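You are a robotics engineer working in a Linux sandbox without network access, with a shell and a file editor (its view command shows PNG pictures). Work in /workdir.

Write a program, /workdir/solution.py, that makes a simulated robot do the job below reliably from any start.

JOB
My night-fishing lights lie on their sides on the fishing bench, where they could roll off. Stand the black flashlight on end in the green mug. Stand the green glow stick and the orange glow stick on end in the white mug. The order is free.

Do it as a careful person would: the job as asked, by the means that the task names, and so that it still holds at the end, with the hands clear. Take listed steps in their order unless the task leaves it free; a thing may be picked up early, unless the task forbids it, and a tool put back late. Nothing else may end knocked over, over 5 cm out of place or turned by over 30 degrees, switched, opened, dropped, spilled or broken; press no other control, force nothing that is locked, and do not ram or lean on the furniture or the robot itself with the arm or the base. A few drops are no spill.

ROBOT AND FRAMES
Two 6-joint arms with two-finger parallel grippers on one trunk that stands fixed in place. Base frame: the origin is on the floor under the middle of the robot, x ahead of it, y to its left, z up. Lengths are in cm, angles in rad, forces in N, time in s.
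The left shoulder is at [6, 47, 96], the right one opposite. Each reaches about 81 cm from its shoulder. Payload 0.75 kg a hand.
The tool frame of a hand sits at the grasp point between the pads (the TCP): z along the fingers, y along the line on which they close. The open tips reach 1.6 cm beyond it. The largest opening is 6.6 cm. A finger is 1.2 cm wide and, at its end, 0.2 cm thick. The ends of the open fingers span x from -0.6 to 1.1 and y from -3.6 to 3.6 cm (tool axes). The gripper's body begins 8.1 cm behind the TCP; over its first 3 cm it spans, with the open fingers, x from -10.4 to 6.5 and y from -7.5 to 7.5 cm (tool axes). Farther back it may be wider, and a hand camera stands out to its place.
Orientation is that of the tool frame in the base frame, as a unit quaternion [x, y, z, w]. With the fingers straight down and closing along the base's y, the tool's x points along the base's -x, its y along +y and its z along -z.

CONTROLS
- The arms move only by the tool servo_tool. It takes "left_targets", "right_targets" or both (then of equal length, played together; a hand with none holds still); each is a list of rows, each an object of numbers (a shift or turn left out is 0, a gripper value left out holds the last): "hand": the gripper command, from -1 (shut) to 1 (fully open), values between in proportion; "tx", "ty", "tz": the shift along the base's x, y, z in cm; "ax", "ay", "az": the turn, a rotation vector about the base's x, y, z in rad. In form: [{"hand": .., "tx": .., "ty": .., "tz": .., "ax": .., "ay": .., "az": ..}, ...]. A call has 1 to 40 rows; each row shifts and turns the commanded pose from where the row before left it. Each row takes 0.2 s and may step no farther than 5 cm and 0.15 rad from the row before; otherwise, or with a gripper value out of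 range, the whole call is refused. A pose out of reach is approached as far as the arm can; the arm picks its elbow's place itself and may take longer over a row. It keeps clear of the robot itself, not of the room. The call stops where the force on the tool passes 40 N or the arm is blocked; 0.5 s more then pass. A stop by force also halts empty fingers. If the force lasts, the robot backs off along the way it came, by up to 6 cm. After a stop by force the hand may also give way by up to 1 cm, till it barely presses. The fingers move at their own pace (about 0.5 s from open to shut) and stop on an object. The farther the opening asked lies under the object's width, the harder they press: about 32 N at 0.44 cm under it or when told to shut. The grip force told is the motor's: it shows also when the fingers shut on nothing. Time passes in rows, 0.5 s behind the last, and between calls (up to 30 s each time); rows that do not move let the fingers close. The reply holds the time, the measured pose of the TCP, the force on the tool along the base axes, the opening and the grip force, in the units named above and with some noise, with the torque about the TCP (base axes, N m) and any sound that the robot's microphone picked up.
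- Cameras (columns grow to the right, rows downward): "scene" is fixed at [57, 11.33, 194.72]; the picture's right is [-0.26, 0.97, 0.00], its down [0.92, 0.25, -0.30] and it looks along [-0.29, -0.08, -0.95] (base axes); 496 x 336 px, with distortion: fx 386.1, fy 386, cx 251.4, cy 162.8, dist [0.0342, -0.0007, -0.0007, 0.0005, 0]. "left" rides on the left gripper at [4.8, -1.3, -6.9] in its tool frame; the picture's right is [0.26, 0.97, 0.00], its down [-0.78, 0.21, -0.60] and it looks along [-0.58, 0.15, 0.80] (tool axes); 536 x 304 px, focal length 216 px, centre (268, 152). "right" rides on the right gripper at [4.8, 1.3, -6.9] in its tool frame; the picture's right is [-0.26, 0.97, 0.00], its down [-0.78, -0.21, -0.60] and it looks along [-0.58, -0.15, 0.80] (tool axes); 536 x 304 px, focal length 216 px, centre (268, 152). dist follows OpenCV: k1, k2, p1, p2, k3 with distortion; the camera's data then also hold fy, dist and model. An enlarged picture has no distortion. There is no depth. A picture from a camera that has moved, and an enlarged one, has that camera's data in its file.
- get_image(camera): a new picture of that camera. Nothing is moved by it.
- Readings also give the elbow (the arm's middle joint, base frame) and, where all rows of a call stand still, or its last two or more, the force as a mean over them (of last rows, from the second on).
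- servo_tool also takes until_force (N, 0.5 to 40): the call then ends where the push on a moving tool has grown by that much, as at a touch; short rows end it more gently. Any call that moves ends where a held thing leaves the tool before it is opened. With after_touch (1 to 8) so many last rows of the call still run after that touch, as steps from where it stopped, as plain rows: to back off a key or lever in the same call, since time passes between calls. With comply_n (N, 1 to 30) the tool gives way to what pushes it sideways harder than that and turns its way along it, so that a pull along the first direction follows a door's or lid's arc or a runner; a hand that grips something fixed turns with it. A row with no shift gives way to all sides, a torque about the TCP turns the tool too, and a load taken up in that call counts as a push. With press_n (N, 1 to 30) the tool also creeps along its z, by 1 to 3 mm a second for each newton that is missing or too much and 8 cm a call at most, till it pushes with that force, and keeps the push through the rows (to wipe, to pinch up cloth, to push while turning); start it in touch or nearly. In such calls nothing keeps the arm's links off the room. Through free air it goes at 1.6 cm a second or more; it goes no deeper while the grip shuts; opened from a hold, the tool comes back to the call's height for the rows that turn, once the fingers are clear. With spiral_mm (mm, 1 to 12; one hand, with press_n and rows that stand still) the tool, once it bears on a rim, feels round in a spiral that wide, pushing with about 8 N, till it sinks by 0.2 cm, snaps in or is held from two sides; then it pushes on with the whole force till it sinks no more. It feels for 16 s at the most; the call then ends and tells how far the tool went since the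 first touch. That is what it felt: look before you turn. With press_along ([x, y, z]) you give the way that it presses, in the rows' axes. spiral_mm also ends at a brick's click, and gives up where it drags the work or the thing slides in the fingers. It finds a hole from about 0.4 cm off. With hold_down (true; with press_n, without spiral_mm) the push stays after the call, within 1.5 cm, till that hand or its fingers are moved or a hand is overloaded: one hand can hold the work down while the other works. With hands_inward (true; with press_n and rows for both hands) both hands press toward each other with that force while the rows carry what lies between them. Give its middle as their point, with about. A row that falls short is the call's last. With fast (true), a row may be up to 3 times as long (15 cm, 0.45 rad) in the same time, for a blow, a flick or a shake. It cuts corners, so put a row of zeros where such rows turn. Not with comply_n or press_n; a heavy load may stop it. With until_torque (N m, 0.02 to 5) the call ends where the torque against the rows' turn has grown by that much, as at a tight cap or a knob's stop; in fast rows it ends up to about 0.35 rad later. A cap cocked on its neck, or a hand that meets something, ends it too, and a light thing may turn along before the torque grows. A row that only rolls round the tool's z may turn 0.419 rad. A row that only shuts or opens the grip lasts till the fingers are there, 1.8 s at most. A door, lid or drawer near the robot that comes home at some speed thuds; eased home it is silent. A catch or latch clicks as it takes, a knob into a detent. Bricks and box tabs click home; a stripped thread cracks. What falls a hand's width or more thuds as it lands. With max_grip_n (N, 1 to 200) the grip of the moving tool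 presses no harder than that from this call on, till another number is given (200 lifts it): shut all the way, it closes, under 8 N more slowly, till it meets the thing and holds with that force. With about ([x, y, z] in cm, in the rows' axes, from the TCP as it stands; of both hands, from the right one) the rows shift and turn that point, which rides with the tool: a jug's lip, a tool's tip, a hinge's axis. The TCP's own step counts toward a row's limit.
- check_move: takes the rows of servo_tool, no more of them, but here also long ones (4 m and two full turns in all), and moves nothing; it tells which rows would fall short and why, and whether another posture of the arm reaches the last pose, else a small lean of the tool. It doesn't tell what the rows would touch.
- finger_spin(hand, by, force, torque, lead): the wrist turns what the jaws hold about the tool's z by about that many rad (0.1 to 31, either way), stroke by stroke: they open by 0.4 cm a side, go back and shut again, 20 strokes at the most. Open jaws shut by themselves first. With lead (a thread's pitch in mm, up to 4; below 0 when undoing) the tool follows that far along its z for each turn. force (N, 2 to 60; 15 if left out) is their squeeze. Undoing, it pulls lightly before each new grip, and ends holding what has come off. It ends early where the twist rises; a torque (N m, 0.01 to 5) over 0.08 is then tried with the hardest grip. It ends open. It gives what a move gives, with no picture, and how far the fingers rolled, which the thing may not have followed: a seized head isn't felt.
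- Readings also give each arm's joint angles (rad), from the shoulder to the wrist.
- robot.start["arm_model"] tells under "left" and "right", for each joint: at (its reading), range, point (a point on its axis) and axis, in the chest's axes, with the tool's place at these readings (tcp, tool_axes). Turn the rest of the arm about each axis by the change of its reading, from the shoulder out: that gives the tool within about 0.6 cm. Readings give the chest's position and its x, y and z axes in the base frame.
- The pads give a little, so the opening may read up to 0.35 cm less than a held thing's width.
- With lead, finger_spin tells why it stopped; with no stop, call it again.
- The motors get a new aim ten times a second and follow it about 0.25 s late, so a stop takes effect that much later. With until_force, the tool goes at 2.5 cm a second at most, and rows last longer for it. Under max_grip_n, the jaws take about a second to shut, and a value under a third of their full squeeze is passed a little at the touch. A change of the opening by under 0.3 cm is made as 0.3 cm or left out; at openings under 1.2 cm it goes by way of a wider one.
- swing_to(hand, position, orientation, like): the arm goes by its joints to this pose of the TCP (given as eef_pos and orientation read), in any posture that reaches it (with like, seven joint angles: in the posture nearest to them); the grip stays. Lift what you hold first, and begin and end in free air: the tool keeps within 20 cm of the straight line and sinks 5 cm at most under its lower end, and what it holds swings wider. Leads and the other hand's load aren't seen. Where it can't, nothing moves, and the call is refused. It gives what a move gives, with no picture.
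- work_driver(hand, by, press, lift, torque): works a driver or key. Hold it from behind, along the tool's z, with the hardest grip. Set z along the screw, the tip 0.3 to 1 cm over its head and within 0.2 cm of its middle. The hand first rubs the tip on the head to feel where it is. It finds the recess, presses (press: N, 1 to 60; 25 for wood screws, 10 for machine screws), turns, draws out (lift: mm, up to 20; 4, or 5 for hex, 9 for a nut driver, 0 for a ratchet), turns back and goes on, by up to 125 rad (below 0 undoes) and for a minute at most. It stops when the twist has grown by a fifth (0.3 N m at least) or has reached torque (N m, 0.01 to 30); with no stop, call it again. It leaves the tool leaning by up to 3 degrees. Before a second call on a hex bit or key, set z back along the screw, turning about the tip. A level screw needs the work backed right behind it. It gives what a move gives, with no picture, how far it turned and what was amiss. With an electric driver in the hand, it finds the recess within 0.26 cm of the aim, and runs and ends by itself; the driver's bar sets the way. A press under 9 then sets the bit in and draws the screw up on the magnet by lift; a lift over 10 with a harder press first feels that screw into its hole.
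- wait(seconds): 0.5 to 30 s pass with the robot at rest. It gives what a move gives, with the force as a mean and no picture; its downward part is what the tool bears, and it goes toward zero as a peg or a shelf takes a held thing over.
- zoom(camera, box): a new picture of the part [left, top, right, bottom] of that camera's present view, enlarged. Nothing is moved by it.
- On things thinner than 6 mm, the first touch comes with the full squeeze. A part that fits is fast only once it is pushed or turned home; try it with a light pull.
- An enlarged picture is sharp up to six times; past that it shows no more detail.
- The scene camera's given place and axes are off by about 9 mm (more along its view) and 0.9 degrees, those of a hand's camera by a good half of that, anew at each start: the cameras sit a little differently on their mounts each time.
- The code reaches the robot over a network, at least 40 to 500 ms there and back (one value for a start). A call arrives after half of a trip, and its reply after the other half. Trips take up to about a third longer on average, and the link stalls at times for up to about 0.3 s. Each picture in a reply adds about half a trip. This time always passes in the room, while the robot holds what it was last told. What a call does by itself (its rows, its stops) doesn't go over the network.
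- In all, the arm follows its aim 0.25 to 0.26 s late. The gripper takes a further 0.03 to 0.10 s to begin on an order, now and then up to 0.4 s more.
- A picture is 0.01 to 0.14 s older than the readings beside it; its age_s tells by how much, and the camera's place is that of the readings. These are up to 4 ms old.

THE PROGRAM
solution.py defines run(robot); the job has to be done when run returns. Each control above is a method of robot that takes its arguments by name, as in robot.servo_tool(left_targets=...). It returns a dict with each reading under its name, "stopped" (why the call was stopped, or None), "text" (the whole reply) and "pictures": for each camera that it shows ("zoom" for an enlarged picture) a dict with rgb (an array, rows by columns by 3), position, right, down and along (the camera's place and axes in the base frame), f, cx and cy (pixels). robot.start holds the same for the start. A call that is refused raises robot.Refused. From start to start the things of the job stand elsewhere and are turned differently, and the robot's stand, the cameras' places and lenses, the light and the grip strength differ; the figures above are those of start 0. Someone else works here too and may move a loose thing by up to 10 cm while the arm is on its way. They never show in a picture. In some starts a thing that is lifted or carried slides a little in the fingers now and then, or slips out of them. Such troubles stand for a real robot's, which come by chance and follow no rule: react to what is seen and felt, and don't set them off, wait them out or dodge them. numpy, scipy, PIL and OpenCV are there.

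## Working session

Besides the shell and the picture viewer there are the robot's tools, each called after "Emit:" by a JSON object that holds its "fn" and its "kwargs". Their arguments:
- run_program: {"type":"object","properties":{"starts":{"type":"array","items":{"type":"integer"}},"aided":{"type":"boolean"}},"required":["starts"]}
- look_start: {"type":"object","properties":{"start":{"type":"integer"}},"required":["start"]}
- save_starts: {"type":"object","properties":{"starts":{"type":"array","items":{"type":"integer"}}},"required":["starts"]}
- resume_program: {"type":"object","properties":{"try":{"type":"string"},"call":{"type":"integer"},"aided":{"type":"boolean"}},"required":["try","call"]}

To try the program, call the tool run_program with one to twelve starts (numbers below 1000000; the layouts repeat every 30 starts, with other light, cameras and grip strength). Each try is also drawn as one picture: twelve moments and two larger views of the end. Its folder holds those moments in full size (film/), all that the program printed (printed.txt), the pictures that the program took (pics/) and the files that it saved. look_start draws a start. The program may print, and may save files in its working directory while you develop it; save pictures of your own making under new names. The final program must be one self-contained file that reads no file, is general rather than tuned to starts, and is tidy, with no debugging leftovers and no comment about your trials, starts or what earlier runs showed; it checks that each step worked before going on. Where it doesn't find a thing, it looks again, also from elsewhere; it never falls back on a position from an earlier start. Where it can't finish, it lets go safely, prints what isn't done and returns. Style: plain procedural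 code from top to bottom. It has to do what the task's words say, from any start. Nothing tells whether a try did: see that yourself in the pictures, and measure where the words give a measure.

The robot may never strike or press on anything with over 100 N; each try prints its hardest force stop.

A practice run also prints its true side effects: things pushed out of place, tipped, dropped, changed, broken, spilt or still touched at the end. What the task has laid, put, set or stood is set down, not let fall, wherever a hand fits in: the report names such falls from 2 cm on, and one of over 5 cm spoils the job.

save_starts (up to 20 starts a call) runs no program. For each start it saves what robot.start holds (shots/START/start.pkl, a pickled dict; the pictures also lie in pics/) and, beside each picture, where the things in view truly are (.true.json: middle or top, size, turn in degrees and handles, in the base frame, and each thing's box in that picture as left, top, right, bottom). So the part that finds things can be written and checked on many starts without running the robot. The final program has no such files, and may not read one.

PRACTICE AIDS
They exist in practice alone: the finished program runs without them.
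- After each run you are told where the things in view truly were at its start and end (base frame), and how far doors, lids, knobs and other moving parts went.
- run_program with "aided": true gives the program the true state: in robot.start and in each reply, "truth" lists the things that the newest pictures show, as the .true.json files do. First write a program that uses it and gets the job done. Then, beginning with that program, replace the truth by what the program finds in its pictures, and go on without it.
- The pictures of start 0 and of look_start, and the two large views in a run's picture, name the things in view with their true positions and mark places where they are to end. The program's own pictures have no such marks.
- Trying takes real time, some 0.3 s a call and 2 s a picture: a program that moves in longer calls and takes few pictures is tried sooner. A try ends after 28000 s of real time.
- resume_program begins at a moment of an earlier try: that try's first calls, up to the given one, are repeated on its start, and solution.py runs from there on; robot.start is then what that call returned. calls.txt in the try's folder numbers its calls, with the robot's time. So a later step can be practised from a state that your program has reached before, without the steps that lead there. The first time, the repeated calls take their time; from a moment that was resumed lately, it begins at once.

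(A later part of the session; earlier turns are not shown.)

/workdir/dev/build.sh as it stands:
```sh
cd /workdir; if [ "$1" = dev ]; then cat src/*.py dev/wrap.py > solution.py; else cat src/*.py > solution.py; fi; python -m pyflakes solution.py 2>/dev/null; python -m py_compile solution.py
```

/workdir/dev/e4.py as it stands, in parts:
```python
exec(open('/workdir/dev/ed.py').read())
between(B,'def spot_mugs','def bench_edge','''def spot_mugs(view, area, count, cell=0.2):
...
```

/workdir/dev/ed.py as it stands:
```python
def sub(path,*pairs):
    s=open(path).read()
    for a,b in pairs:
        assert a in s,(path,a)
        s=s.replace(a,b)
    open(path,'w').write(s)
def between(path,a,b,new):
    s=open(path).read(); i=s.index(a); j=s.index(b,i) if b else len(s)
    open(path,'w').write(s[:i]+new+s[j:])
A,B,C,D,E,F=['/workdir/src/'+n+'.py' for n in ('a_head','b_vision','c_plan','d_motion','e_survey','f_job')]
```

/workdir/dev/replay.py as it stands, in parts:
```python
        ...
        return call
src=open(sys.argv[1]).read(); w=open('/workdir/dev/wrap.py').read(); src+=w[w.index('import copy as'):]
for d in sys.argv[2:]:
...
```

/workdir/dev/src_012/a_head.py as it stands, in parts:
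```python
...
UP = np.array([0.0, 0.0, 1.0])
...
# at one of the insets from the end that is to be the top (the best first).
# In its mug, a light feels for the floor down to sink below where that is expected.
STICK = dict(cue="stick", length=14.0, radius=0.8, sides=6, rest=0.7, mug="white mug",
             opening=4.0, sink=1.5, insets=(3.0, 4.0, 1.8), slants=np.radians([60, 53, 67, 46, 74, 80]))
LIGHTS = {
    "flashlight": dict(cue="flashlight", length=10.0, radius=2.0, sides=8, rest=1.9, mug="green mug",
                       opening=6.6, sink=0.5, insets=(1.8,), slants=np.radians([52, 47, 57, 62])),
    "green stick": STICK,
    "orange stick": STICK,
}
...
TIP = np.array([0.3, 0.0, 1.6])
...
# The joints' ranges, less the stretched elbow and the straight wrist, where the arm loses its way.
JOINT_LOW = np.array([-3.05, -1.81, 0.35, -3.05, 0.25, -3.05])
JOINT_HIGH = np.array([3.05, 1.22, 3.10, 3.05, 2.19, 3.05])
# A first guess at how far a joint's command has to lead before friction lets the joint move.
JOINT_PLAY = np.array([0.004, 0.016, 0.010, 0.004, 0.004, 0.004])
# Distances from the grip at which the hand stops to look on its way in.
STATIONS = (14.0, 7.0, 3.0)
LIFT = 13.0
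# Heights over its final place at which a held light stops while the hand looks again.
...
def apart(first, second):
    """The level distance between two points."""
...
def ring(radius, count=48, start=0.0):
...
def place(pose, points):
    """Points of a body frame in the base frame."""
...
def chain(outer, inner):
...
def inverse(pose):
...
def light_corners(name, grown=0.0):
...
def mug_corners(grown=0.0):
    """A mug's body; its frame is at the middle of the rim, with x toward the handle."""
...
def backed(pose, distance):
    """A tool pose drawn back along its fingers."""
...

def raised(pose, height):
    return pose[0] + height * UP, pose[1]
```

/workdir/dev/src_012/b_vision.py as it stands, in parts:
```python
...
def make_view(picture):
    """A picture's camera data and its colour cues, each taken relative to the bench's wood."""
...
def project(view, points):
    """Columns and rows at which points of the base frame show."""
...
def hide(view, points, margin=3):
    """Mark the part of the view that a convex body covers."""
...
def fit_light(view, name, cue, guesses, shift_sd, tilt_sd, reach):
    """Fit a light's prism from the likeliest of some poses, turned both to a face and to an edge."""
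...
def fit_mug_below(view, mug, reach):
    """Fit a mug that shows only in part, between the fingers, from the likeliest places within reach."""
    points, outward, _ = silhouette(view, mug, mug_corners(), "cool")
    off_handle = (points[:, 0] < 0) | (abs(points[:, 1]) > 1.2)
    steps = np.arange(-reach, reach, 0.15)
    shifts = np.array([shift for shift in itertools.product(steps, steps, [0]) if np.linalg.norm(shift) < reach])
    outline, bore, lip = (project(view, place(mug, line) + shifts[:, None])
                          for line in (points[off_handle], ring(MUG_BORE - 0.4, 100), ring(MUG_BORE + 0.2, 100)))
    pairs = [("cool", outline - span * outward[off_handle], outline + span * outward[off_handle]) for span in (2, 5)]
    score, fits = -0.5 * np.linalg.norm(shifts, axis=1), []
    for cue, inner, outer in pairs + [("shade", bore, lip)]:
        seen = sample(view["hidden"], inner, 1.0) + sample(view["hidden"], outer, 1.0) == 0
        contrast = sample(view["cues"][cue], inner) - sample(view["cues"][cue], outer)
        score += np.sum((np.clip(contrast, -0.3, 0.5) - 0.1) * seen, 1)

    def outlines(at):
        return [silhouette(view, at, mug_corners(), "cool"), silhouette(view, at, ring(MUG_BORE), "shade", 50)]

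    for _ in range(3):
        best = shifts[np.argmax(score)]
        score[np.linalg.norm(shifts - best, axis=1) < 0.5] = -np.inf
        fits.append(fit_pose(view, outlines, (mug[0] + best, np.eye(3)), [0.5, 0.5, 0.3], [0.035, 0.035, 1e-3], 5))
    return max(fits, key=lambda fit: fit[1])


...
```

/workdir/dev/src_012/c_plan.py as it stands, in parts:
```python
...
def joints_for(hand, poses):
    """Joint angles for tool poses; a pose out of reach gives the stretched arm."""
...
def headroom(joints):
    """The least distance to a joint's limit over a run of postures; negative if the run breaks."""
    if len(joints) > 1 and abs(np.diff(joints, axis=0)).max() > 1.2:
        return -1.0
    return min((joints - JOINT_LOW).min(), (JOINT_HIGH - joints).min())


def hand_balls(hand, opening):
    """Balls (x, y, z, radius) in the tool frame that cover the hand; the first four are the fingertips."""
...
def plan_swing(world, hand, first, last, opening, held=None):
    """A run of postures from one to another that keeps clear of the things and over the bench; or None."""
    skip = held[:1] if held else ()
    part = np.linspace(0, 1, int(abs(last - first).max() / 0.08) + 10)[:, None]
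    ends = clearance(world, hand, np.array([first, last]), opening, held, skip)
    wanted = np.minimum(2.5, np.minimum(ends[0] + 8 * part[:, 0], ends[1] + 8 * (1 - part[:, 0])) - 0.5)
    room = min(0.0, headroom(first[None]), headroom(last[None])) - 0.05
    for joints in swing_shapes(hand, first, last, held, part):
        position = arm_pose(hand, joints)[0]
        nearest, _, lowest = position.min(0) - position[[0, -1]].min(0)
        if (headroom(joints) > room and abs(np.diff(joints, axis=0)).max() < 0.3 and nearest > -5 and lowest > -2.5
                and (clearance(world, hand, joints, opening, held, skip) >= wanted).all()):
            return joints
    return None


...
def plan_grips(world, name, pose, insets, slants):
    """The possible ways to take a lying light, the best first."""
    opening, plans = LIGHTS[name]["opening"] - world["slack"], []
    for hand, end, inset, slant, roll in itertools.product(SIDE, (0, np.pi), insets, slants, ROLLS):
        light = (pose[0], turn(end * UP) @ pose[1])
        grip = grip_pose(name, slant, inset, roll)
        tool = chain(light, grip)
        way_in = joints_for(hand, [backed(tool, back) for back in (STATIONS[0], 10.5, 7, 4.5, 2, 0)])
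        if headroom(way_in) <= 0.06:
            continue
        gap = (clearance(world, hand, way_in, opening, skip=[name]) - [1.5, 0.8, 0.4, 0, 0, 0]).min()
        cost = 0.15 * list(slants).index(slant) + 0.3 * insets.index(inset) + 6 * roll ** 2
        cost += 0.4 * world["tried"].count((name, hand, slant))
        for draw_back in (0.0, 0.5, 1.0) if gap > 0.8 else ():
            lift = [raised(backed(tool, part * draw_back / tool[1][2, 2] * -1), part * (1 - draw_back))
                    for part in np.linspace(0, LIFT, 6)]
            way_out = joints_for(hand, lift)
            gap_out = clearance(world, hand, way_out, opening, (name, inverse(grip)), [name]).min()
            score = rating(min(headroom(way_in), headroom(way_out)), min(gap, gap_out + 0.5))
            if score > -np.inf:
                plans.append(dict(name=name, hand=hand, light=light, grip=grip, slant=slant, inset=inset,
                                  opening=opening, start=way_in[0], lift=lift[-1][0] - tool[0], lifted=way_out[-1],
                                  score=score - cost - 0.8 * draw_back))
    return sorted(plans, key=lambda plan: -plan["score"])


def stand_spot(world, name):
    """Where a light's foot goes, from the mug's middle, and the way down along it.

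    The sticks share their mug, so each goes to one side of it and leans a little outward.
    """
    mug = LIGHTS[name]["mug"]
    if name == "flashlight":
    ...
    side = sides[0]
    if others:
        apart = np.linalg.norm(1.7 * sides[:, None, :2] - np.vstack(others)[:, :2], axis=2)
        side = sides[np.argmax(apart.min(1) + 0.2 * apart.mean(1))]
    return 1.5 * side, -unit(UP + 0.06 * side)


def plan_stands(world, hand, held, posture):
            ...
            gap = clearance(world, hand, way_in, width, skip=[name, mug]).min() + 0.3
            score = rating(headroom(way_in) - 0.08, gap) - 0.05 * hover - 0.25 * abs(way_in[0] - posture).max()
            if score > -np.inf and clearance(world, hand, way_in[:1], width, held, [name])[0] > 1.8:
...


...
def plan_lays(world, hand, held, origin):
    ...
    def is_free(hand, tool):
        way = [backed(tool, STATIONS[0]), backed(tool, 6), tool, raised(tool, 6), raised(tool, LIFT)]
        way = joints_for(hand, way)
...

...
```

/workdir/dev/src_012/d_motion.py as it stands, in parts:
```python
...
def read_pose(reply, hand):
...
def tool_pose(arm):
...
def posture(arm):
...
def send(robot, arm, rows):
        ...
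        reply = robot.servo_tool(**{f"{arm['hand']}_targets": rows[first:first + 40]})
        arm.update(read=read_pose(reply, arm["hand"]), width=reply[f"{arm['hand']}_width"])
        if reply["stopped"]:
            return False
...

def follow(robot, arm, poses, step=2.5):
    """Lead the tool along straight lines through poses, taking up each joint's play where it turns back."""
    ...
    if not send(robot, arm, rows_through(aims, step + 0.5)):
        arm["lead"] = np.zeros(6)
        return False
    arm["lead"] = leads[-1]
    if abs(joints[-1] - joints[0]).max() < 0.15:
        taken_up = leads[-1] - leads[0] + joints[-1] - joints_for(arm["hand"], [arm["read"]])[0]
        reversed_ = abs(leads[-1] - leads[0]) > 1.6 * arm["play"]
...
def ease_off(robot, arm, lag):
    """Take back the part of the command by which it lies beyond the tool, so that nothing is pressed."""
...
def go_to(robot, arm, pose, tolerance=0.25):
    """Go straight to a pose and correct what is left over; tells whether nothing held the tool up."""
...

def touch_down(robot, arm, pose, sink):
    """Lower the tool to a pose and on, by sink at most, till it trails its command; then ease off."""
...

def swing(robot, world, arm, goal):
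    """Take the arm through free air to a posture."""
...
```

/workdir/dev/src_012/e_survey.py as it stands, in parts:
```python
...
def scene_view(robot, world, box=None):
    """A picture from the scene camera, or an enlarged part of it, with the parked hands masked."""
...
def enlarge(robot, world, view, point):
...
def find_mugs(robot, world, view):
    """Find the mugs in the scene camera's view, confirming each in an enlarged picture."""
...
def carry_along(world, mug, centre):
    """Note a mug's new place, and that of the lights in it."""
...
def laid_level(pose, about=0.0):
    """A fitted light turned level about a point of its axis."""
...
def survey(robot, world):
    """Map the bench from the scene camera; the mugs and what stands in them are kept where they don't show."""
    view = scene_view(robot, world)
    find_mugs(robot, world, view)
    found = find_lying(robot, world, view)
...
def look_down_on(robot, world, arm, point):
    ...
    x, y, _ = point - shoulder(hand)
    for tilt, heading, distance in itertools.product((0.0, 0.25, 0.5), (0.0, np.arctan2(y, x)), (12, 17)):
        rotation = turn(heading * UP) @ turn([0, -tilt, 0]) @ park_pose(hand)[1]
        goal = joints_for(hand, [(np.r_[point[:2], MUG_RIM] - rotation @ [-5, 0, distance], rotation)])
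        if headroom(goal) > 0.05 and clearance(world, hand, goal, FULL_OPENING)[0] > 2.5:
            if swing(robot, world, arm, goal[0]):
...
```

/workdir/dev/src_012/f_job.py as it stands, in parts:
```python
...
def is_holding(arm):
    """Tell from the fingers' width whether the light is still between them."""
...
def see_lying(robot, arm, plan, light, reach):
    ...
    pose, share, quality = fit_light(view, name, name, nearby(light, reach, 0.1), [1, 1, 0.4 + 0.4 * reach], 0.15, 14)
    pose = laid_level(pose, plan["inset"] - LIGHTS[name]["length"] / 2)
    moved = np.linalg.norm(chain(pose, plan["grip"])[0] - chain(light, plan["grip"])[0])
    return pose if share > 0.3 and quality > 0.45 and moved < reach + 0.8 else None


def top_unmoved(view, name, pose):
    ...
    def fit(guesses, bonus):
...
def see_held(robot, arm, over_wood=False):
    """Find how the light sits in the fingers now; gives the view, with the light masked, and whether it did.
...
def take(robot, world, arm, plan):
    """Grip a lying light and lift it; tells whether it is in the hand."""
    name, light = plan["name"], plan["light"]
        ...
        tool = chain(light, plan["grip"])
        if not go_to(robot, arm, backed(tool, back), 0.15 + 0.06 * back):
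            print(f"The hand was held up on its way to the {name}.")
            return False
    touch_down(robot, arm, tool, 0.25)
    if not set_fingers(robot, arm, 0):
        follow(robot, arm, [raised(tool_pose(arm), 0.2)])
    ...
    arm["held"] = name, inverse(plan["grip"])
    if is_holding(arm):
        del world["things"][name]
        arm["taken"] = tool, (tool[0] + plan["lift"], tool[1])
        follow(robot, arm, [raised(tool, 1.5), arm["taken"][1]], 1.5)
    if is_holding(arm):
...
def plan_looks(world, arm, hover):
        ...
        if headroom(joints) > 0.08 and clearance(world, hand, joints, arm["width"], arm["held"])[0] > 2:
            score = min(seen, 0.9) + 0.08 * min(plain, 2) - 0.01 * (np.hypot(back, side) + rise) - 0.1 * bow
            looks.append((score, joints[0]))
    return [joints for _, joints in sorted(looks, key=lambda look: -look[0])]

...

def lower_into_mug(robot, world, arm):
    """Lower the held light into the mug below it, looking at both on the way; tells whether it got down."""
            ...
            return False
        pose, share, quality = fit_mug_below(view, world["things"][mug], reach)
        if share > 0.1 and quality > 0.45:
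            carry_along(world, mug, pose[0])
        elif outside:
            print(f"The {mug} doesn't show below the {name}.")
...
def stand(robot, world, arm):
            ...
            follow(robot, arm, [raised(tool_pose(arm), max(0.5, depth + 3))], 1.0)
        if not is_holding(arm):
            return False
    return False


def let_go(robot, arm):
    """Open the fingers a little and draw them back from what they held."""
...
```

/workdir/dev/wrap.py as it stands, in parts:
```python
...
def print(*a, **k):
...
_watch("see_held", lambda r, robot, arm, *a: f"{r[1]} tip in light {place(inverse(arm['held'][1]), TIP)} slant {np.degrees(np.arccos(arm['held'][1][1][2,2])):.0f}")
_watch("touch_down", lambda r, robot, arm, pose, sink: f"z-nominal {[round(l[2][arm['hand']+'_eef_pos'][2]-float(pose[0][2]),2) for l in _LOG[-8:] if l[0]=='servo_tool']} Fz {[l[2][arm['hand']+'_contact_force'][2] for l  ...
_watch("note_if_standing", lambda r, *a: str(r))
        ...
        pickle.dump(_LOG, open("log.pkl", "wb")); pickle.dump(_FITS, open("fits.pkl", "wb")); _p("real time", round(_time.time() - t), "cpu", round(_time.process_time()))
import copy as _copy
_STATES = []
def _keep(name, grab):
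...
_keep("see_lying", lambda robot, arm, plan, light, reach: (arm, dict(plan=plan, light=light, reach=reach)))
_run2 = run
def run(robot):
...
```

```bash
cd /workdir; python3 - <<'E'
exec(open('dev/ed.py').read())
sub(A,('''# In its mug, a light feels for the floor down to sink below where that is expected.
''','''# The hand feels its way down to dip below the grip as it was seen, and to sink below the mug's floor.
'''),
('opening=4.0, sink=1.5,','opening=4.0, dip=1.5, sink=1.5,'),
('opening=6.6, sink=0.5,','opening=6.6, dip=0.25, sink=0.5,'),
('''JOINT_LOW = np.array([-3.05, -1.81, 0.35, -3.05, 0.25, -3.05])
JOINT_HIGH = np.array([3.05, 1.22, 3.10, 3.05, 2.19, 3.05])
''','''JOINT_LOW = np.array([-3.05, -1.81, 0.28, -3.05, 0.25, -3.05])
JOINT_HIGH = np.array([3.05, 1.22, 3.10, 3.05, 2.19, 3.05])
# With the elbow bent less than this, the joints' friction alone can read as enough force to stop a move.
STIFF_ELBOW = 1.0
'''),
('''# Distances from the grip at which the hand stops to look on its way in.
STATIONS = (14.0, 7.0, 3.0)
''','''# The way in to a grip (tool axes), which keeps the light in view, and the distances at which the hand looks.
WAY_IN, STATIONS = np.array([-0.2, 0.0, 1.0]), (14.0, 7.0, 3.0)
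'''),
('''def raised(pose, height):''','''def station(pose, distance):
    """A tool pose on the way in to a grip."""
    return place(pose, -distance * WAY_IN), pose[1]


def raised(pose, height):'''))
sub(B,('''    """Fit a mug that shows only in part, between the fingers, from the likeliest places within reach."""
''','''    """Fit a mug that shows only in part, past the dark fingers, from the likeliest places within reach."""
    dark = cv2.dilate((view["cues"]["flashlight"] > 0.9).astype(np.uint8), np.ones((7, 7), np.uint8))
    view = dict(view, hidden=view["hidden"] | dark)
'''))
sub(C,('''    """The least distance to a joint's limit over a run of postures; negative if the run breaks."""''',
'''    """The least distance to a joint's limit over a run of postures; negative if the run breaks.

    The elbow is to stay farther from its stretched end than the other joints from theirs.
    """'''),
('min((joints - JOINT_LOW).min(),','min(((joints - JOINT_LOW) * [1, 1, 0.45, 1, 1, 1]).min(),'),
('[backed(tool, back) for back in (STATIONS[0], 10.5','[station(tool, back) for back in (STATIONS[0], 10.5'),
('way = [backed(tool, STATIONS[0]), backed(tool, 6),','way = [station(tool, STATIONS[0]), backed(tool, 6),'),
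('''    room = min(0.0, headroom(first[None]), headroom(last[None])) - 0.05''','''    room = min(0.0, headroom(first[None]), headroom(last[None])) - 0.02'''),
('''        apart = np.linalg.norm(1.7 * sides[:, None, :2] - np.vstack(others)[:, :2], axis=2)
        side = sides[np.argmax(apart.min(1) + 0.2 * apart.mean(1))]''','''        gaps = apart(1.7 * sides[:, None], np.vstack(others))
        side = sides[np.argmax(gaps.min(1) + 0.2 * gaps.mean(1))]'''))
sub(D,('''        arm.update(read=read_pose(reply, arm["hand"]), width=reply[f"{arm['hand']}_width"])
        if reply["stopped"]:''','''        arm.update(read=read_pose(reply, arm["hand"]), width=reply[f"{arm['hand']}_width"], stop=reply["stopped"])
        if arm["stop"]:'''),
('def follow(robot, arm, poses, step=2.5):','def follow(robot, arm, poses, step=2.5, resumes=6):'),
('''        arm["lead"] = np.zeros(6)
        return False
    arm["lead"] = leads[-1]''','''        arm["lead"] = np.zeros(6)
        by_friction = "force" in arm["stop"] and posture(arm)[2] < STIFF_ELBOW
        nearest = np.argmin(abs(joints_for(arm["hand"], poses) - posture(arm)).max(1))
        return by_friction and resumes > 0 and follow(robot, arm, poses[nearest:], step, resumes - 1)
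    arm["lead"] = leads[-1]'''))
between(D,'def touch_down','def swing(','''def touch_down(robot, arm, pose, depth, way=-UP):
    """Lower the tool to a pose and on along a way, down to a depth or till it trails its command; then ease off."""
    aim, free = pose[0][2], follow(robot, arm, [pose], 0.5)
    while free and aim > pose[0][2] - depth + 0.1 and arm["read"][0][2] - aim < 0.5:
        position, rotation = tool_pose(arm)
        aim, free = aim - 0.25, follow(robot, arm, [(position - 0.25 * way / way[2], rotation)])
    if free:
        ease_off(robot, arm, UP * min(0.0, aim - arm["read"][0][2]))


''')
sub(E,('''    view = scene_view(robot, world)
    find_mugs(robot, world, view)''','''    view = world["view"] = scene_view(robot, world)
    find_mugs(robot, world, view)'''),
('''    for tilt, heading, distance in itertools.product((0.0, 0.25, 0.5), (0.0, np.arctan2(y, x)), (12, 17)):''',
'''    for room, tilt, heading, distance in itertools.product((0.25, 0.05), (0, 0.25, 0.5), (0, np.arctan2(y, x)), (12, 17)):'''),
('if headroom(goal) > 0.05 and','if headroom(goal) > room and'))
sub(F,('''    pose = laid_level(pose, plan["inset"] - LIGHTS[name]["length"] / 2)
    moved = np.linalg.norm(chain(pose, plan["grip"])[0] - chain(light, plan["grip"])[0])
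    return pose if share > 0.3 and quality > 0.45 and moved < reach + 0.8 else None
''','''    pose = laid_level(pose, plan["inset"] - LIGHTS[name]["length"] / 2)
    moved = (chain(pose, plan["grip"])[0] - chain(light, plan["grip"])[0]) @ light[1]
    near = abs(moved[1]) < reach + 0.8 and np.linalg.norm(moved) < 4
    return pose if share > 0.3 and quality > 0.45 and near else None
'''),
('go_to(robot, arm, backed(tool, back), 0.15 + 0.06 * back)','go_to(robot, arm, station(tool, back), 0.15 + 0.06 * back)'),
('''    touch_down(robot, arm, tool, 0.25)
''','''    touch_down(robot, arm, tool, LIGHTS[name]["dip"], tool[1] @ WAY_IN)
    tool = tool_pose(arm)[0], tool[1]
'''),
('''    """Grip a lying light and lift it; tells whether it is in the hand."""''','''    """Grip a lying light and lift it; tells whether it sits well in the fingers."""'''),
('''    if is_holding(arm):
        see_held(robot, arm)
    return is_holding(arm)
''','''    if not is_holding(arm):
        return False
    see_held(robot, arm)
    depth, _, along = place(inverse(arm["held"][1]), TIP)
    return depth > -0.6 * LIGHTS[name]["radius"] and along > 0.7 - LIGHTS[name]["length"] / 2
'''),
('''- 0.01 * (np.hypot(back, side) + rise) - 0.1 * bow
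''','''- 0.01 * (np.hypot(back, side) + rise) - 0.1 * bow
            score += min(headroom(joints), 0.28)
'''),
('''def lower_into_mug(robot, world, arm):''','''def view_from_above(robot, world, arm):
    """The scene camera's view of a held stick, shifted so that the stick is where the hand has it; or None."""
    name, tool = arm["held"][0], tool_pose(arm)
    light, steps = chain(tool, arm["held"][1]), np.arange(-3, 3.1, 0.5)
    view = enlarge(robot, world, world["view"], light[0] - 4 * UP)
    guesses = [(light[0] + shift, light[1]) for shift in itertools.product(steps, steps, [0])]
    seen, share, _ = fit_light(view, name, name, guesses, [0.6, 0.6, 0.1], 0.025, 8)
    foot = UP * LIGHTS[name]["length"] / 2
    view["pose"] = view["pose"][0] + place(light, foot) - place(seen, foot), view["pose"][1]
    hide(view, place(light, light_corners(name, 0.2)))
    for ball in hand_balls(arm["hand"], arm["width"]):
        hide(view, place(tool, ball[:3]) + ring(ball[3], 12))
    return view if share > 0.3 else None


def mug_below(robot, world, arm, view, reach):
    """Find the mug under the held light in the hand's view, or else from above; gives its place or None."""
    name = arm["held"][0]
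    mug = world["things"][LIGHTS[name]["mug"]]
    pose, share, quality = fit_mug_below(view, mug, reach)
    if (share < 0.15 or quality < 0.55) and name != "flashlight":
        view = view_from_above(robot, world, arm)
        if view is not None:
            pose, share, quality = max((pose, share, quality), fit_mug_below(view, mug, reach), key=lambda fit: fit[1])
    return pose[0] if share > 0.12 and quality > 0.45 else None


def lower_into_mug(robot, world, arm):'''),
('''        pose, share, quality = fit_mug_below(view, world["things"][mug], reach)
        if share > 0.1 and quality > 0.45:
            carry_along(world, mug, pose[0])
''','''        centre = mug_below(robot, world, arm, view, reach)
        if centre is not None:
            carry_along(world, mug, centre)
'''))
sub('/workdir/dev/wrap.py',('lambda r, robot, arm, pose, sink: f"z-nom','lambda r, robot, arm, pose, *a: f"z-nom'),('_LOG[-8:] if','_LOG[-10:] if'),
('''import copy as _copy
''','''_mug_below = mug_below
def mug_below(robot, world, arm, view, reach):
    n = len(_LOG); r = _mug_below(robot, world, arm, view, reach)
    if len(_LOG) == n and arm["held"][0] != "flashlight" and reach > 2: view_from_above(robot, world, arm)
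    return r
import copy as _copy
'''),
('''_run2 = run''','''_keep("view_from_above", lambda robot, w, arm: (arm, dict(things=w["things"], shift=w["scene_shift"])))
_run2 = run'''))
E
python3 dev/hovers.py; cat dev/t_below3.py | head -30; time python3 dev/mc.py 240
```

```text
251 81
import sys; exec(open('/workdir/dev/load.py').read())
H=pickle.load(open('/workdir/dev/hovers.pkl','rb')); ims=[];cs=[]
for h in H:
    if h['tag'] not in sys.argv[1:]: continue
    v=make_view(h['pic']); v['hidden']=h['hidden'].copy()
    pose,s,q=fit_mug_below(v,h['centre'],4.5)
    x=int(np.clip(project(v,pose[0])[0]-65,0,376)); y=int(np.clip(project(v,pose[0])[1]-65,0,304-170))
    for im,out in ((h['pic']['rgb'].copy(),ims),(np.dstack([(v['cues']['cool']*255).astype(np.uint8)]*3),cs)):
        cv2.drawContours(im,cv2.findContours(h['hidden'],cv2.RETR_LIST,cv2.CHAIN_APPROX_NONE)[0],-1,(0,120,255),1)
        im=cv2.resize(im,None,fx=2,fy=2); drawhull(im,v,pose,mug_corners(),K=2); drawhull(im,v,pose,ring(3.5),K=2); drawhull(im,v,pose,ring(3.5)-8.8*UP,(255,255,0),K=2)
        im=im[2*y:2*y+280,2*x:2*x+260].copy(); cv2.putText(im,h['tag'][1:]+f" {s:.2f}/{q:.2f}".replace('0.','.'),(3,12),0,.42,(255,255,0),1); out.append(im)
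tile(ims+cs,len(ims))
ok 238 of 240 direct at once 225 max time 19.6
(185, False, 'flashlight', 'green mug', ['later'], 19.6)
(219, False, 'green stick', 'green stick', ['later'], 2.1)
185,219
indirect 15,27,45,83,84,117,119,130,135,147,194,218,225
real	0m51.546s
user	1m40.153s
sys	0m0.209s
```

```bash
cd /workdir; cat > dev/t_below4.py <<'E'
import sys,os; os.environ['OMP_NUM_THREADS']='1'; exec(open('/workdir/dev/load.py').read()); import multiprocessing as mp
H=pickle.load(open('/workdir/dev/hovers.pkl','rb'))
def job(h):
    v=make_view(h['pic']); v['hidden']=h['hidden'].copy(); pose,s,q=fit_mug_below(v,h['centre'],4.5)
    return h['tag'],h['name'],np.linalg.norm(project(v,place(pose,mug_corners()))[:48].mean(0)-h['px'][:48].mean(0)),s,q,h['q']
with mp.Pool(2) as P: R=P.map(job,H)
for kind in ('stick','flash'):
    X=[r for r in R if kind in r[1] and not r[0].startswith('012.20')]
    print(kind,len(X),'share<.15 or q<.55:',sum(r[3]<.15 or r[4]<.55 for r in X),'reject',sum(r[3]<.12 or r[4]<.45 for r in X),'old reject',sum(r[5][0]<.1 or r[5][1]<.45 for r in X))
    for r in X:
        if r[3]<.15 or r[4]<.55 or (r[2]>8 and r[0][:3]>'010'): print('  ',r[0],round(r[2],1),np.array(r[3:5]),np.array(r[5]))
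print('20:',[(round(r[3],2),round(r[4],2)) for r in R if r[0].startswith('012.20')])
E
python3 dev/t_below4.py | sed 's/np.float64//g'; sed -i 's/rating(headroom(way_in) - 0.08, gap)/rating(headroom(way_in) - 0.04, gap)/' src/c_plan.py; python3 dev/mc.py 185,219
```

```text
stick 137 share<.15 or q<.55: 34 reject 22 old reject 12
   009.12:105 7.7 [0.09 0.45] [0.13 0.48]
   009.12:169 2.2 [0.12 0.69] [0.12 0.79]
   009.12:174 4.9 [0.08 0.5 ] [0.04 0.26]
   009.27:30 9.5 [0.11 0.59] [0.15 0.95]
   009.27:33 2.5 [0.11 0.71] [0.12 0.89]
   009.27:36 6.6 [0.08 0.4 ] [0.1 1. ]
   010.11:99 3.0 [0.12 0.62] [0.16 0.61]
   010.27:30 6.0 [0.15 0.67] [0.13 0.47]
   010.27:32 7.2 [0.11 0.64] [0.17 0.7 ]
   010.27:36 5.3 [0.09 0.59] [0.1  0.72]
   010.27:132 3.8 [0.14 0.95] [0.17 0.69]
   010.4:47 37.1 [0.09 0.59] [0.08 0.33]
   010.7:34 26.8 [0.1  0.68] [0.15 0.6 ]
   010.7:120 5.6 [0.07 0.3 ] [0.1  0.41]
   011.13:91 2.2 [0.13 0.57] [0.15 0.63]
   011.13:123 1.2 [0.11 0.53] [0.18 0.75]
   011.13:127 3.4 [0.1 0.6] [0.16 0.75]
   011.13:130 7.3 [0.07 0.58] [0.12 0.86]
   011.14:38 1.3 [0.13 1.  ] [0.13 1.  ]
   011.14:79 1.1 [0.06 0.35] [0.06 0.38]
   011.14:90 0.5 [0.15 0.67] [0.15 0.69]
   011.14:94 0.9 [0.13 0.53] [0.14 0.57]
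   011.14:98 3.1 [0.07 0.65] [0.06 0.6 ]
   011.15:34 0.4 [0.14 0.84] [0.2 1. ]
   011.4:79 25.7 [0.1  0.62] [0.12 0.62]
   012.16:160 0.4 [0.13 0.7 ] [0.16 0.73]
   012.16:163 1.9 [0.09 0.41] [0.09 0.45]
   012.17:159 2.9 [0.07 0.55] [0.1  0.62]
   012.21:35 0.7 [0.13 0.56] [0.16 0.59]
   012.21:39 1.2 [0.1  0.54] [0.11 0.57]
   012.21:142 6.2 [0.08 0.35] [0.08 0.32]
   012.21:149 2.5 [0.14 0.5 ] [0.18 0.61]
   012.21:151 7.5 [0.1  0.32] [0.15 0.49]
   012.21:153 5.7 [0.09 0.47] [0.1 0.5]
flash 78 share<.15 or q<.55: 4 reject 2 old reject 6
   009.27:91 1.4 [0.19 0.53] [0.27 0.61]
   011.6:37 0.7 [0.11 0.94] [0.11 0.94]
   011.6:41 2.4 [0.08 0.19] [0.09 0.21]
   012.21:102 5.3 [0.21 0.49] [0.28 0.59]
20: [((0.0), (0.0)), ((0.04), (0.3)), ((0.0), (0.0)), ((0.0), (0.0)), ((0.0), (0.0)), ((0.0), (0.0)), ((0.0), (0.0)), ((0.0), (0.0)), ((0.0), (0.0)), ((0.0), (0.0)), ((0.0), (0.0)), ((0.0), (0.0)), ((0.0), (0.0)), ((0.0), (0.0)), ((0.38), (0.97)), ((0.37), (0.95)), ((0.33), (0.88)), ((0.0), (0.0)), ((0.02), (0.33)), ((0.0), (0.0)), ((0.0), (0.0)), ((0.0), (0.0)), ((0.03), (0.19)), ((0.0), (0.0)), ((0.0), (0.0)), ((0.0), (0.0)), ((0.05), (0.39)), ((0.0), (0.0)), ((0.04), (0.18)), ((0.0), (0.0)), ((0.0), (0.0)), ((0.08), (1.0)), ((0.03), (0.36)), ((0.04), (0.21)), ((0.0), (0.0)), ((0.02), (0.17))]
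ok 0 of 2 direct at once 0 max time 18.4
(185, False, 'flashlight', 'green mug', ['later'], 18.4)
(219, False, 'green stick', 'green stick', ['later'], 1.9)
185,219
indirect 
```

```bash
cd /workdir; sh dev/build.sh dev; cp solution.py dev/sol_015.py; python3 -c "import solution"; rm -f dev.txt
```

```text
(no output)
```

Emit:
{"fn": "run_program", "kwargs": {"starts": [20,18,24,17,25,26], "aided": true}}

```text
start 20: the program ran to its end; ended at 525 s after 337 calls; force stops 0; side effects: none; picture: runs/015_start20/film.png
truly, at the start (base frame, cm): flashlight middle [37.9, -22.6, 90.0], turned 90.0 degrees; mug middle [47.7, -8.2, 92.7], turned -72.0 degrees; glow stick middle [37.2, -9.0, 88.7], turned 91.0 degrees; mug middle [48.1, 7.3, 92.7], turned -130.0 degrees; glow stick middle [45.9, 23.5, 88.7], turned 136.0 degrees; morel mushroom middle [47.3, -36.8, 89.3], turned 164.0 degrees; ice maker start button middle [62.1, -16.0, 94.0], slid to -0.0 (shut 0.0, open 0.4); aerator switch middle [49.4, 42.5, 98.5], turned to -0.0 degrees (shut 0.0, open 50.0); morel mushroom middle [47.2, -41.9, 89.3], turned 172.0 degrees
truly, at the end (base frame, cm): flashlight middle [46.4, -7.2, 93.7], turned 100.0 degrees; mug middle [47.7, -8.2, 92.7], turned -72.0 degrees; glow stick middle [47.8, 8.4, 95.7], turned 67.0 degrees; mug middle [48.1, 7.3, 92.7], turned -130.0 degrees; glow stick middle [50.6, 8.6, 95.7], turned -114.0 degrees; aerator switch middle [49.4, 42.5, 98.5], turned to -0.0 degrees (shut 0.0, open 50.0); morel mushroom middle [47.2, -41.9, 89.3], turned 172.0 degrees; morel mushroom middle [47.3, -36.8, 89.3], turned 164.0 degrees; minnow pail middle [63.1, 42.0, 96.0], turned -90.0 degrees; dehydrator door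 middle [57.0, -70.4, 103.2], turned to 0.0 degrees (shut 0.0, open 120.0); morel mushroom middle [58.2, -41.9, 89.3], turned 172.0 degrees; morel mushroom middle [58.3, -37.2, 89.3], turned -163.0 degrees; morel mushroom middle [58.2, -32.1, 89.3], turned -176.0 degrees
truly, parts that move: ice maker start button slides from 0 (shut) to 4 (open) mm: -0 at the start, -0 to -0 on the way, -0 at the end; aerator switch turns from 0 (shut) to 50 (open) degrees: -0 at the start, -0 to -0 on the way, -0 at the end; dehydrator door turns from 0 (shut) to 120 (open) degrees: 0 at the start, 0 to 0 on the way, 0 at the end; ice maker lid turns from 0 (shut) to 100 (open) degrees: -0 at the start, -0 to -0 on the way, -0 at the end; camp cabinet third drawer slides from 0 (shut) to 392 (open) mm: 0 at the start, 0 to 0 on the way, 0 at the end
The green stick is not where it was.
   STOPPED 178 stopped in row 12 (left hand): the held thing left the tool; the commanded pose is now the measured one
The green stick is not in the fingers.
   STOPPED 201 stopped in row 7 (left hand): the held thing left the tool; the commanded pose is now the measured one
The green stick is not in the fingers.
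The flashlight stands in the green mug.
The green stick stands in the white mug.
The orange stick stands in the white mug.

start 18: the program ran to its end; ended at 444 s after 296 calls; force stops 0; side effects: none; picture: runs/015_start18/film.png
truly, at the start (base frame, cm): flashlight middle [37.7, -16.0, 90.0], turned -85.0 degrees; mug middle [50.2, -4.5, 92.7], turned 81.0 degrees; glow stick middle [46.7, 5.5, 88.7], turned -11.0 degrees; mug middle [49.2, 24.8, 92.7], turned 94.0 degrees; glow stick middle [52.9, 38.8, 88.7], turned 152.0 degrees; dehydrator door middle [57.0, -55.4, 103.2], turned to 0.0 degrees (shut 0.0, open 120.0); morel mushroom middle [47.2, -26.9, 89.3], turned 172.0 degrees; morel mushroom middle [47.3, -21.8, 89.3], turned 164.0 degrees; morel mushroom middle [58.3, -26.9, 89.3], turned 172.0 degrees
truly, at the end (base frame, cm): flashlight middle [50.4, -6.4, 93.7], turned -97.0 degrees; mug middle [50.2, -4.5, 92.7], turned 81.0 degrees; glow stick middle [46.9, 22.7, 95.7], turned 33.0 degrees; mug middle [49.2, 24.8, 92.7], turned 94.0 degrees; glow stick middle [51.7, 22.5, 95.7], turned -21.0 degrees; aerator switch middle [49.4, 57.5, 98.5], turned to -0.0 degrees (shut 0.0, open 50.0); dehydrator door middle [57.0, -55.4, 103.2], turned to 0.0 degrees (shut 0.0, open 120.0); morel mushroom middle [47.2, -26.9, 89.3], turned 172.0 degrees; minnow pail middle [63.1, 57.0, 96.0], turned -90.0 degrees; morel mushroom middle [47.3, -21.8, 89.3], turned 164.0 degrees; morel mushroom middle [58.3, -26.9, 89.3], turned 172.0 degrees
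truly, parts that move: dehydrator door turns from 0 (shut) to 120 (open) degrees: 0 at the start, 0 to 0 on the way, 0 at the end; aerator switch turns from 0 (shut) to 50 (open) degrees: -0 at the start, -0 to -0 on the way, -0 at the end; ice maker start button slides from 0 (shut) to 4 (open) mm: -0 at the start, -0 to -0 on the way, -0 at the end; ice maker lid turns from 0 (shut) to 100 (open) degrees: -0 at the start, -0 to -0 on the way, -0 at the end; camp cabinet top drawer slides from 0 (shut) to 392 (open) mm: 0 at the start, 0 to 0 on the way, 0 at the end; scale hook slides from 0 (shut) to 35 (open) mm: -0 at the start, -0 to -0 on the way, -0 at the end; dehydrator dial turns from 0 (shut) to 160 (open) degrees: 0 at the start, 0 to 0 on the way, 0 at the end
   STOPPED 29 stopped in row 7 (left hand): the held thing left the tool; the commanded pose is now the measured one
The green stick is not in the fingers.
   STOPPED 59 stopped in row 1 (left hand): the held thing left the tool; the commanded pose is now the measured one
The orange stick is not in the fingers.
The flashlight has slid in the fingers.
The flashlight stands in the green mug.
The green stick stands in the white mug.
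The orange stick stands in the white mug.

start 24: the program ran to its end; ended at 247 s after 155 calls; force stops 0; side effects: none; picture: runs/015_start24/film.png
truly, at the start (base frame, cm): flashlight middle [37.3, -31.4, 90.0], turned 93.0 degrees; mug middle [49.2, -18.0, 92.7], turned 180.0 degrees; glow stick middle [43.3, -5.3, 88.7], turned -63.0 degrees; mug middle [47.7, 10.6, 92.7], turned -178.0 degrees; glow stick middle [46.0, 24.1, 88.7], turned -136.0 degrees; morel mushroom middle [47.3, -36.8, 89.3], turned 164.0 degrees; aerator switch middle [49.4, 42.5, 98.5], turned to -0.0 degrees (shut 0.0, open 50.0); ice maker start button middle [62.1, -16.0, 94.0], slid to -0.0 (shut 0.0, open 0.4)
truly, at the end (base frame, cm): flashlight middle [51.4, -18.5, 93.7], turned 30.0 degrees; mug middle [49.2, -18.0, 92.7], turned 180.0 degrees; glow stick middle [49.7, 12.5, 95.7], turned 32.0 degrees; mug middle [47.7, 10.6, 92.7], turned -178.0 degrees; glow stick middle [49.8, 9.3, 95.1], turned -117.0 degrees; aerator switch middle [49.4, 42.5, 98.5], turned to -0.0 degrees (shut 0.0, open 50.0); morel mushroom middle [47.2, -41.9, 89.3], turned 172.0 degrees; morel mushroom middle [47.3, -36.8, 89.3], turned 164.0 degrees; minnow pail middle [63.1, 42.0, 96.0], turned -90.0 degrees; dehydrator door middle [57.0, -70.4, 103.2], turned to 0.0 degrees (shut 0.0, open 120.0); morel mushroom middle [58.3, -41.9, 89.3], turned 172.0 degrees; morel mushroom middle [58.3, -37.2, 89.3], turned -163.0 degrees; morel mushroom middle [58.3, -32.1, 89.3], turned -176.0 degrees
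truly, parts that move: aerator switch turns from 0 (shut) to 50 (open) degrees: -0 at the start, -0 to -0 on the way, -0 at the end; ice maker start button slides from 0 (shut) to 4 (open) mm: -0 at the start, -0 to -0 on the way, -0 at the end; dehydrator door turns from 0 (shut) to 120 (open) degrees: 0 at the start, 0 to 0 on the way, 0 at the end; ice maker lid turns from 0 (shut) to 100 (open) degrees: -0 at the start, -0 to -0 on the way, -0 at the end; camp cabinet top drawer slides from 0 (shut) to 392 (open) mm: 0 at the start, 0 to 0 on the way, 0 at the end; camp cabinet third drawer slides from 0 (shut) to 392 (open) mm: 0 at the start, 0 to 0 on the way, 0 at the end; scale hook slides from 0 (shut) to 35 (open) mm: -0 at the start, -0 to -0 on the way, -0 at the end
The flashlight stands in the green mug.
The green stick stands in the white mug.
The orange stick stands in the white mug.

start 17: the program ran to its end; ended at 367 s after 240 calls; force stops 0; side effects: none; picture: runs/015_start17/film.png
truly, at the start (base frame, cm): flashlight middle [51.9, -33.8, 90.0], turned -6.0 degrees; mug middle [54.6, -9.8, 92.7], turned 113.0 degrees; glow stick middle [45.3, -11.5, 88.7], turned -86.0 degrees; mug middle [48.1, 8.7, 92.7], turned -159.0 degrees; glow stick middle [54.0, 17.4, 88.7], turned -7.0 degrees; morel mushroom middle [52.3, -41.8, 89.3], turned 164.0 degrees; ice maker start button middle [67.1, -21.0, 94.0], slid to -0.0 (shut 0.0, open 0.4); aerator switch middle [54.4, 37.5, 98.5], turned to -0.0 degrees (shut 0.0, open 50.0)
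truly, at the end (base frame, cm): flashlight middle [55.3, -11.5, 93.7], turned -50.0 degrees; mug middle [54.6, -9.8, 92.7], turned 113.0 degrees; glow stick middle [51.5, 8.9, 95.7], turned -145.0 degrees; mug middle [48.1, 8.7, 92.7], turned -159.0 degrees; glow stick middle [47.6, 10.1, 95.7], turned -143.0 degrees; aerator switch middle [54.4, 37.5, 98.5], turned to -0.0 degrees (shut 0.0, open 50.0); morel mushroom middle [52.2, -46.9, 89.3], turned 172.0 degrees; morel mushroom middle [52.3, -41.8, 89.3], turned 164.0 degrees; minnow pail middle [68.1, 37.0, 96.0], turned -90.0 degrees; morel mushroom middle [63.2, -46.9, 89.3], turned 172.0 degrees; morel mushroom middle [63.3, -42.2, 89.3], turned -163.0 degrees
truly, parts that move: ice maker start button slides from 0 (shut) to 4 (open) mm: -0 at the start, -0 to -0 on the way, -0 at the end; aerator switch turns from 0 (shut) to 50 (open) degrees: -0 at the start, -0 to -0 on the way, -0 at the end; dehydrator door turns from 0 (shut) to 120 (open) degrees: 0 at the start, 0 to 0 on the way, 0 at the end; ice maker lid turns from 0 (shut) to 100 (open) degrees: -0 at the start, -0 to -0 on the way, -0 at the end; camp cabinet top drawer slides from 0 (shut) to 392 (open) mm: 0 at the start, 0 to 0 on the way, 0 at the end; camp cabinet third drawer slides from 0 (shut) to 392 (open) mm: 0 at the start, 0 to 0 on the way, 0 at the end; scale hook slides from 0 (shut) to 35 (open) mm: -0 at the start, -0 to -0 on the way, -0 at the end
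   STOPPED 24 stopped in row 7 (right hand): the held thing left the tool; the commanded pose is now the measured one
The flashlight is not in the fingers.
   STOPPED 44 stopped in row 6 (right hand): the held thing left the tool; the commanded pose is now the measured one
The flashlight is not in the fingers.
   STOPPED 112 stopped in row 10 (right hand): the held thing left the tool; the commanded pose is now the measured one
The green stick is not in the fingers.
   STOPPED 136 stopped in row 6 (right hand): the held thing left the tool; the commanded pose is now the measured one
The green stick is not in the fingers.
The flashlight stands in the green mug.
The green stick stands in the white mug.
The orange stick stands in the white mug.

start 25: the program ran to its end; ended at 337 s after 220 calls; force stops 0; side effects: none; picture: runs/015_start25/film.png
truly, at the start (base frame, cm): flashlight middle [45.7, -33.1, 90.0], turned 1.0 degrees; mug middle [51.0, -23.5, 92.7], turned -161.0 degrees; glow stick middle [47.6, -9.9, 88.7], turned 138.0 degrees; mug middle [44.7, 8.4, 92.7], turned 124.0 degrees; glow stick middle [44.8, 22.8, 88.7], turned -12.0 degrees; aerator switch middle [49.4, 37.5, 98.5], turned to -0.0 degrees (shut 0.0, open 50.0); minnow pail middle [63.1, 37.0, 96.0], turned -90.0 degrees; morel mushroom middle [47.3, -41.8, 89.3], turned 164.0 degrees; ice maker start button middle [62.1, -21.0, 94.0], slid to -0.0 (shut 0.0, open 0.4); morel mushroom middle [47.2, -46.9, 89.3], turned 172.0 degrees; morel mushroom middle [58.2, -37.1, 89.3], turned -176.0 degrees; ice maker lid middle [72.7, -14.8, 109.4], turned to -0.0 degrees (shut 0.0, open 100.0)
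truly, at the end (base frame, cm): flashlight middle [52.6, -22.4, 93.7], turned 21.0 degrees; mug middle [51.0, -23.4, 92.7], turned -162.0 degrees; glow stick middle [46.0, 9.4, 95.7], turned -115.0 degrees; mug middle [44.7, 8.4, 92.7], turned 124.0 degrees; glow stick middle [45.4, 5.8, 95.0], turned 53.0 degrees; aerator switch middle [49.4, 37.5, 98.5], turned to -0.0 degrees (shut 0.0, open 50.0); morel mushroom middle [47.2, -46.9, 89.3], turned 172.0 degrees; morel mushroom middle [47.3, -41.8, 89.3], turned 164.0 degrees; minnow pail middle [63.1, 37.0, 96.0], turned -90.0 degrees; morel mushroom middle [58.2, -46.9, 89.3], turned 172.0 degrees; morel mushroom middle [58.3, -42.2, 89.3], turned -163.0 degrees; morel mushroom middle [58.2, -37.1, 89.3], turned -176.0 degrees; dehydrator door middle [57.0, -75.4, 103.2], turned to 0.0 degrees (shut 0.0, open 120.0)
truly, parts that move: aerator switch turns from 0 (shut) to 50 (open) degrees: -0 at the start, -0 to -0 on the way, -0 at the end; ice maker start button slides from 0 (shut) to 4 (open) mm: -0 at the start, -0 to -0 on the way, -0 at the end; ice maker lid turns from 0 (shut) to 100 (open) degrees: -0 at the start, -0 to -0 on the way, -0 at the end; dehydrator door turns from 0 (shut) to 120 (open) degrees: 0 at the start, 0 to 0 on the way, 0 at the end; scale hook slides from 0 (shut) to 35 (open) mm: -0 at the start, -0 to -0 on the way, -0 at the end; camp cabinet top drawer slides from 0 (shut) to 392 (open) mm: 0 at the start, 0 to 0 on the way, 0 at the end; camp cabinet third drawer slides from 0 (shut) to 392 (open) mm: 0 at the start, 0 to 0 on the way, 0 at the end
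   STOPPED 71 stopped in row 7 (right hand): the held thing left the tool; the commanded pose is now the measured one
The flashlight is not in the fingers.
   STOPPED 93 stopped in row 18 (right hand): the held thing left the tool; the commanded pose is now the measured one
The flashlight is not in the fingers.
   STOPPED 115 stopped in row 7 (right hand): the held thing left the tool; the commanded pose is now the measured one
The flashlight is not in the fingers.
The flashlight stands in the green mug.
The green stick stands in the white mug.
The orange stick stands in the white mug.

start 26: the program ran to its end; ended at 611 s after 390 calls; force stops 0; side effects: none; picture: runs/015_start26/film.png
truly, at the start (base frame, cm): flashlight middle [49.1, -36.9, 90.0], turned -79.0 degrees; mug middle [49.9, -25.2, 92.7], turned -175.0 degrees; glow stick middle [37.5, -14.1, 88.7], turned 82.0 degrees; mug middle [44.3, 6.5, 92.7], turned 1.0 degrees; glow stick middle [43.9, 18.8, 88.7], turned 86.0 degrees; aerator switch middle [49.4, 32.5, 98.5], turned to -0.0 degrees (shut 0.0, open 50.0); minnow pail middle [63.1, 32.0, 96.0], turned -90.0 degrees; ice maker start button middle [62.1, -26.0, 94.0], slid to -0.0 (shut 0.0, open 0.4); morel mushroom middle [47.3, -46.8, 89.3], turned 164.0 degrees; morel mushroom middle [47.2, -51.9, 89.3], turned 172.0 degrees
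truly, at the end (base frame, cm): flashlight middle [51.5, -24.9, 93.7], turned -162.0 degrees; mug middle [50.0, -25.1, 92.7], turned -175.0 degrees; glow stick middle [44.0, 6.6, 95.7], turned 14.0 degrees; mug middle [44.3, 6.5, 92.7], turned 1.0 degrees; glow stick middle [40.6, 6.2, 95.7], turned -138.0 degrees; aerator switch middle [49.4, 32.5, 98.5], turned to -0.0 degrees (shut 0.0, open 50.0); morel mushroom middle [47.3, -46.8, 89.3], turned 164.0 degrees; morel mushroom middle [47.2, -51.9, 89.3], turned 172.0 degrees; morel mushroom middle [58.3, -47.2, 89.3], turned -163.0 degrees; morel mushroom middle [58.2, -42.1, 89.3], turned -176.0 degrees; morel mushroom middle [58.2, -51.9, 89.3], turned 172.0 degrees; minnow pail middle [63.1, 32.0, 96.0], turned -90.0 degrees; ice maker start button middle [62.1, -26.0, 94.0], slid to -0.0 (shut 0.0, open 0.4)
truly, parts that move: aerator switch turns from 0 (shut) to 50 (open) degrees: -0 at the start, -0 to -0 on the way, -0 at the end; ice maker start button slides from 0 (shut) to 4 (open) mm: -0 at the start, -0 to -0 on the way, -0 at the end; dehydrator door turns from 0 (shut) to 120 (open) degrees: 0 at the start, 0 to 0 on the way, 0 at the end; ice maker lid turns from 0 (shut) to 100 (open) degrees: -0 at the start, -0 to -0 on the way, -0 at the end; camp cabinet third drawer slides from 0 (shut) to 392 (open) mm: 0 at the start, 0 to 0 on the way, 0 at the end; scale hook slides from 0 (shut) to 35 (open) mm: -0 at the start, -0 to -0 on the way, -0 at the end; camp cabinet top drawer slides from 0 (shut) to 392 (open) mm: 0 at the start, 0 to 0 on the way, 0 at the end
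The green stick is not in the fingers.
The green stick is not in the fingers.
The green stick is not in the fingers.
The green stick is not in the fingers.
The green stick is not in the fingers.
The green stick is not in the fingers.
The green stick is not in the fingers.
The green stick is not in the fingers.
The flashlight stands in the green mug.
The green stick stands in the white mug.
The orange stick stands in the white mug.
```

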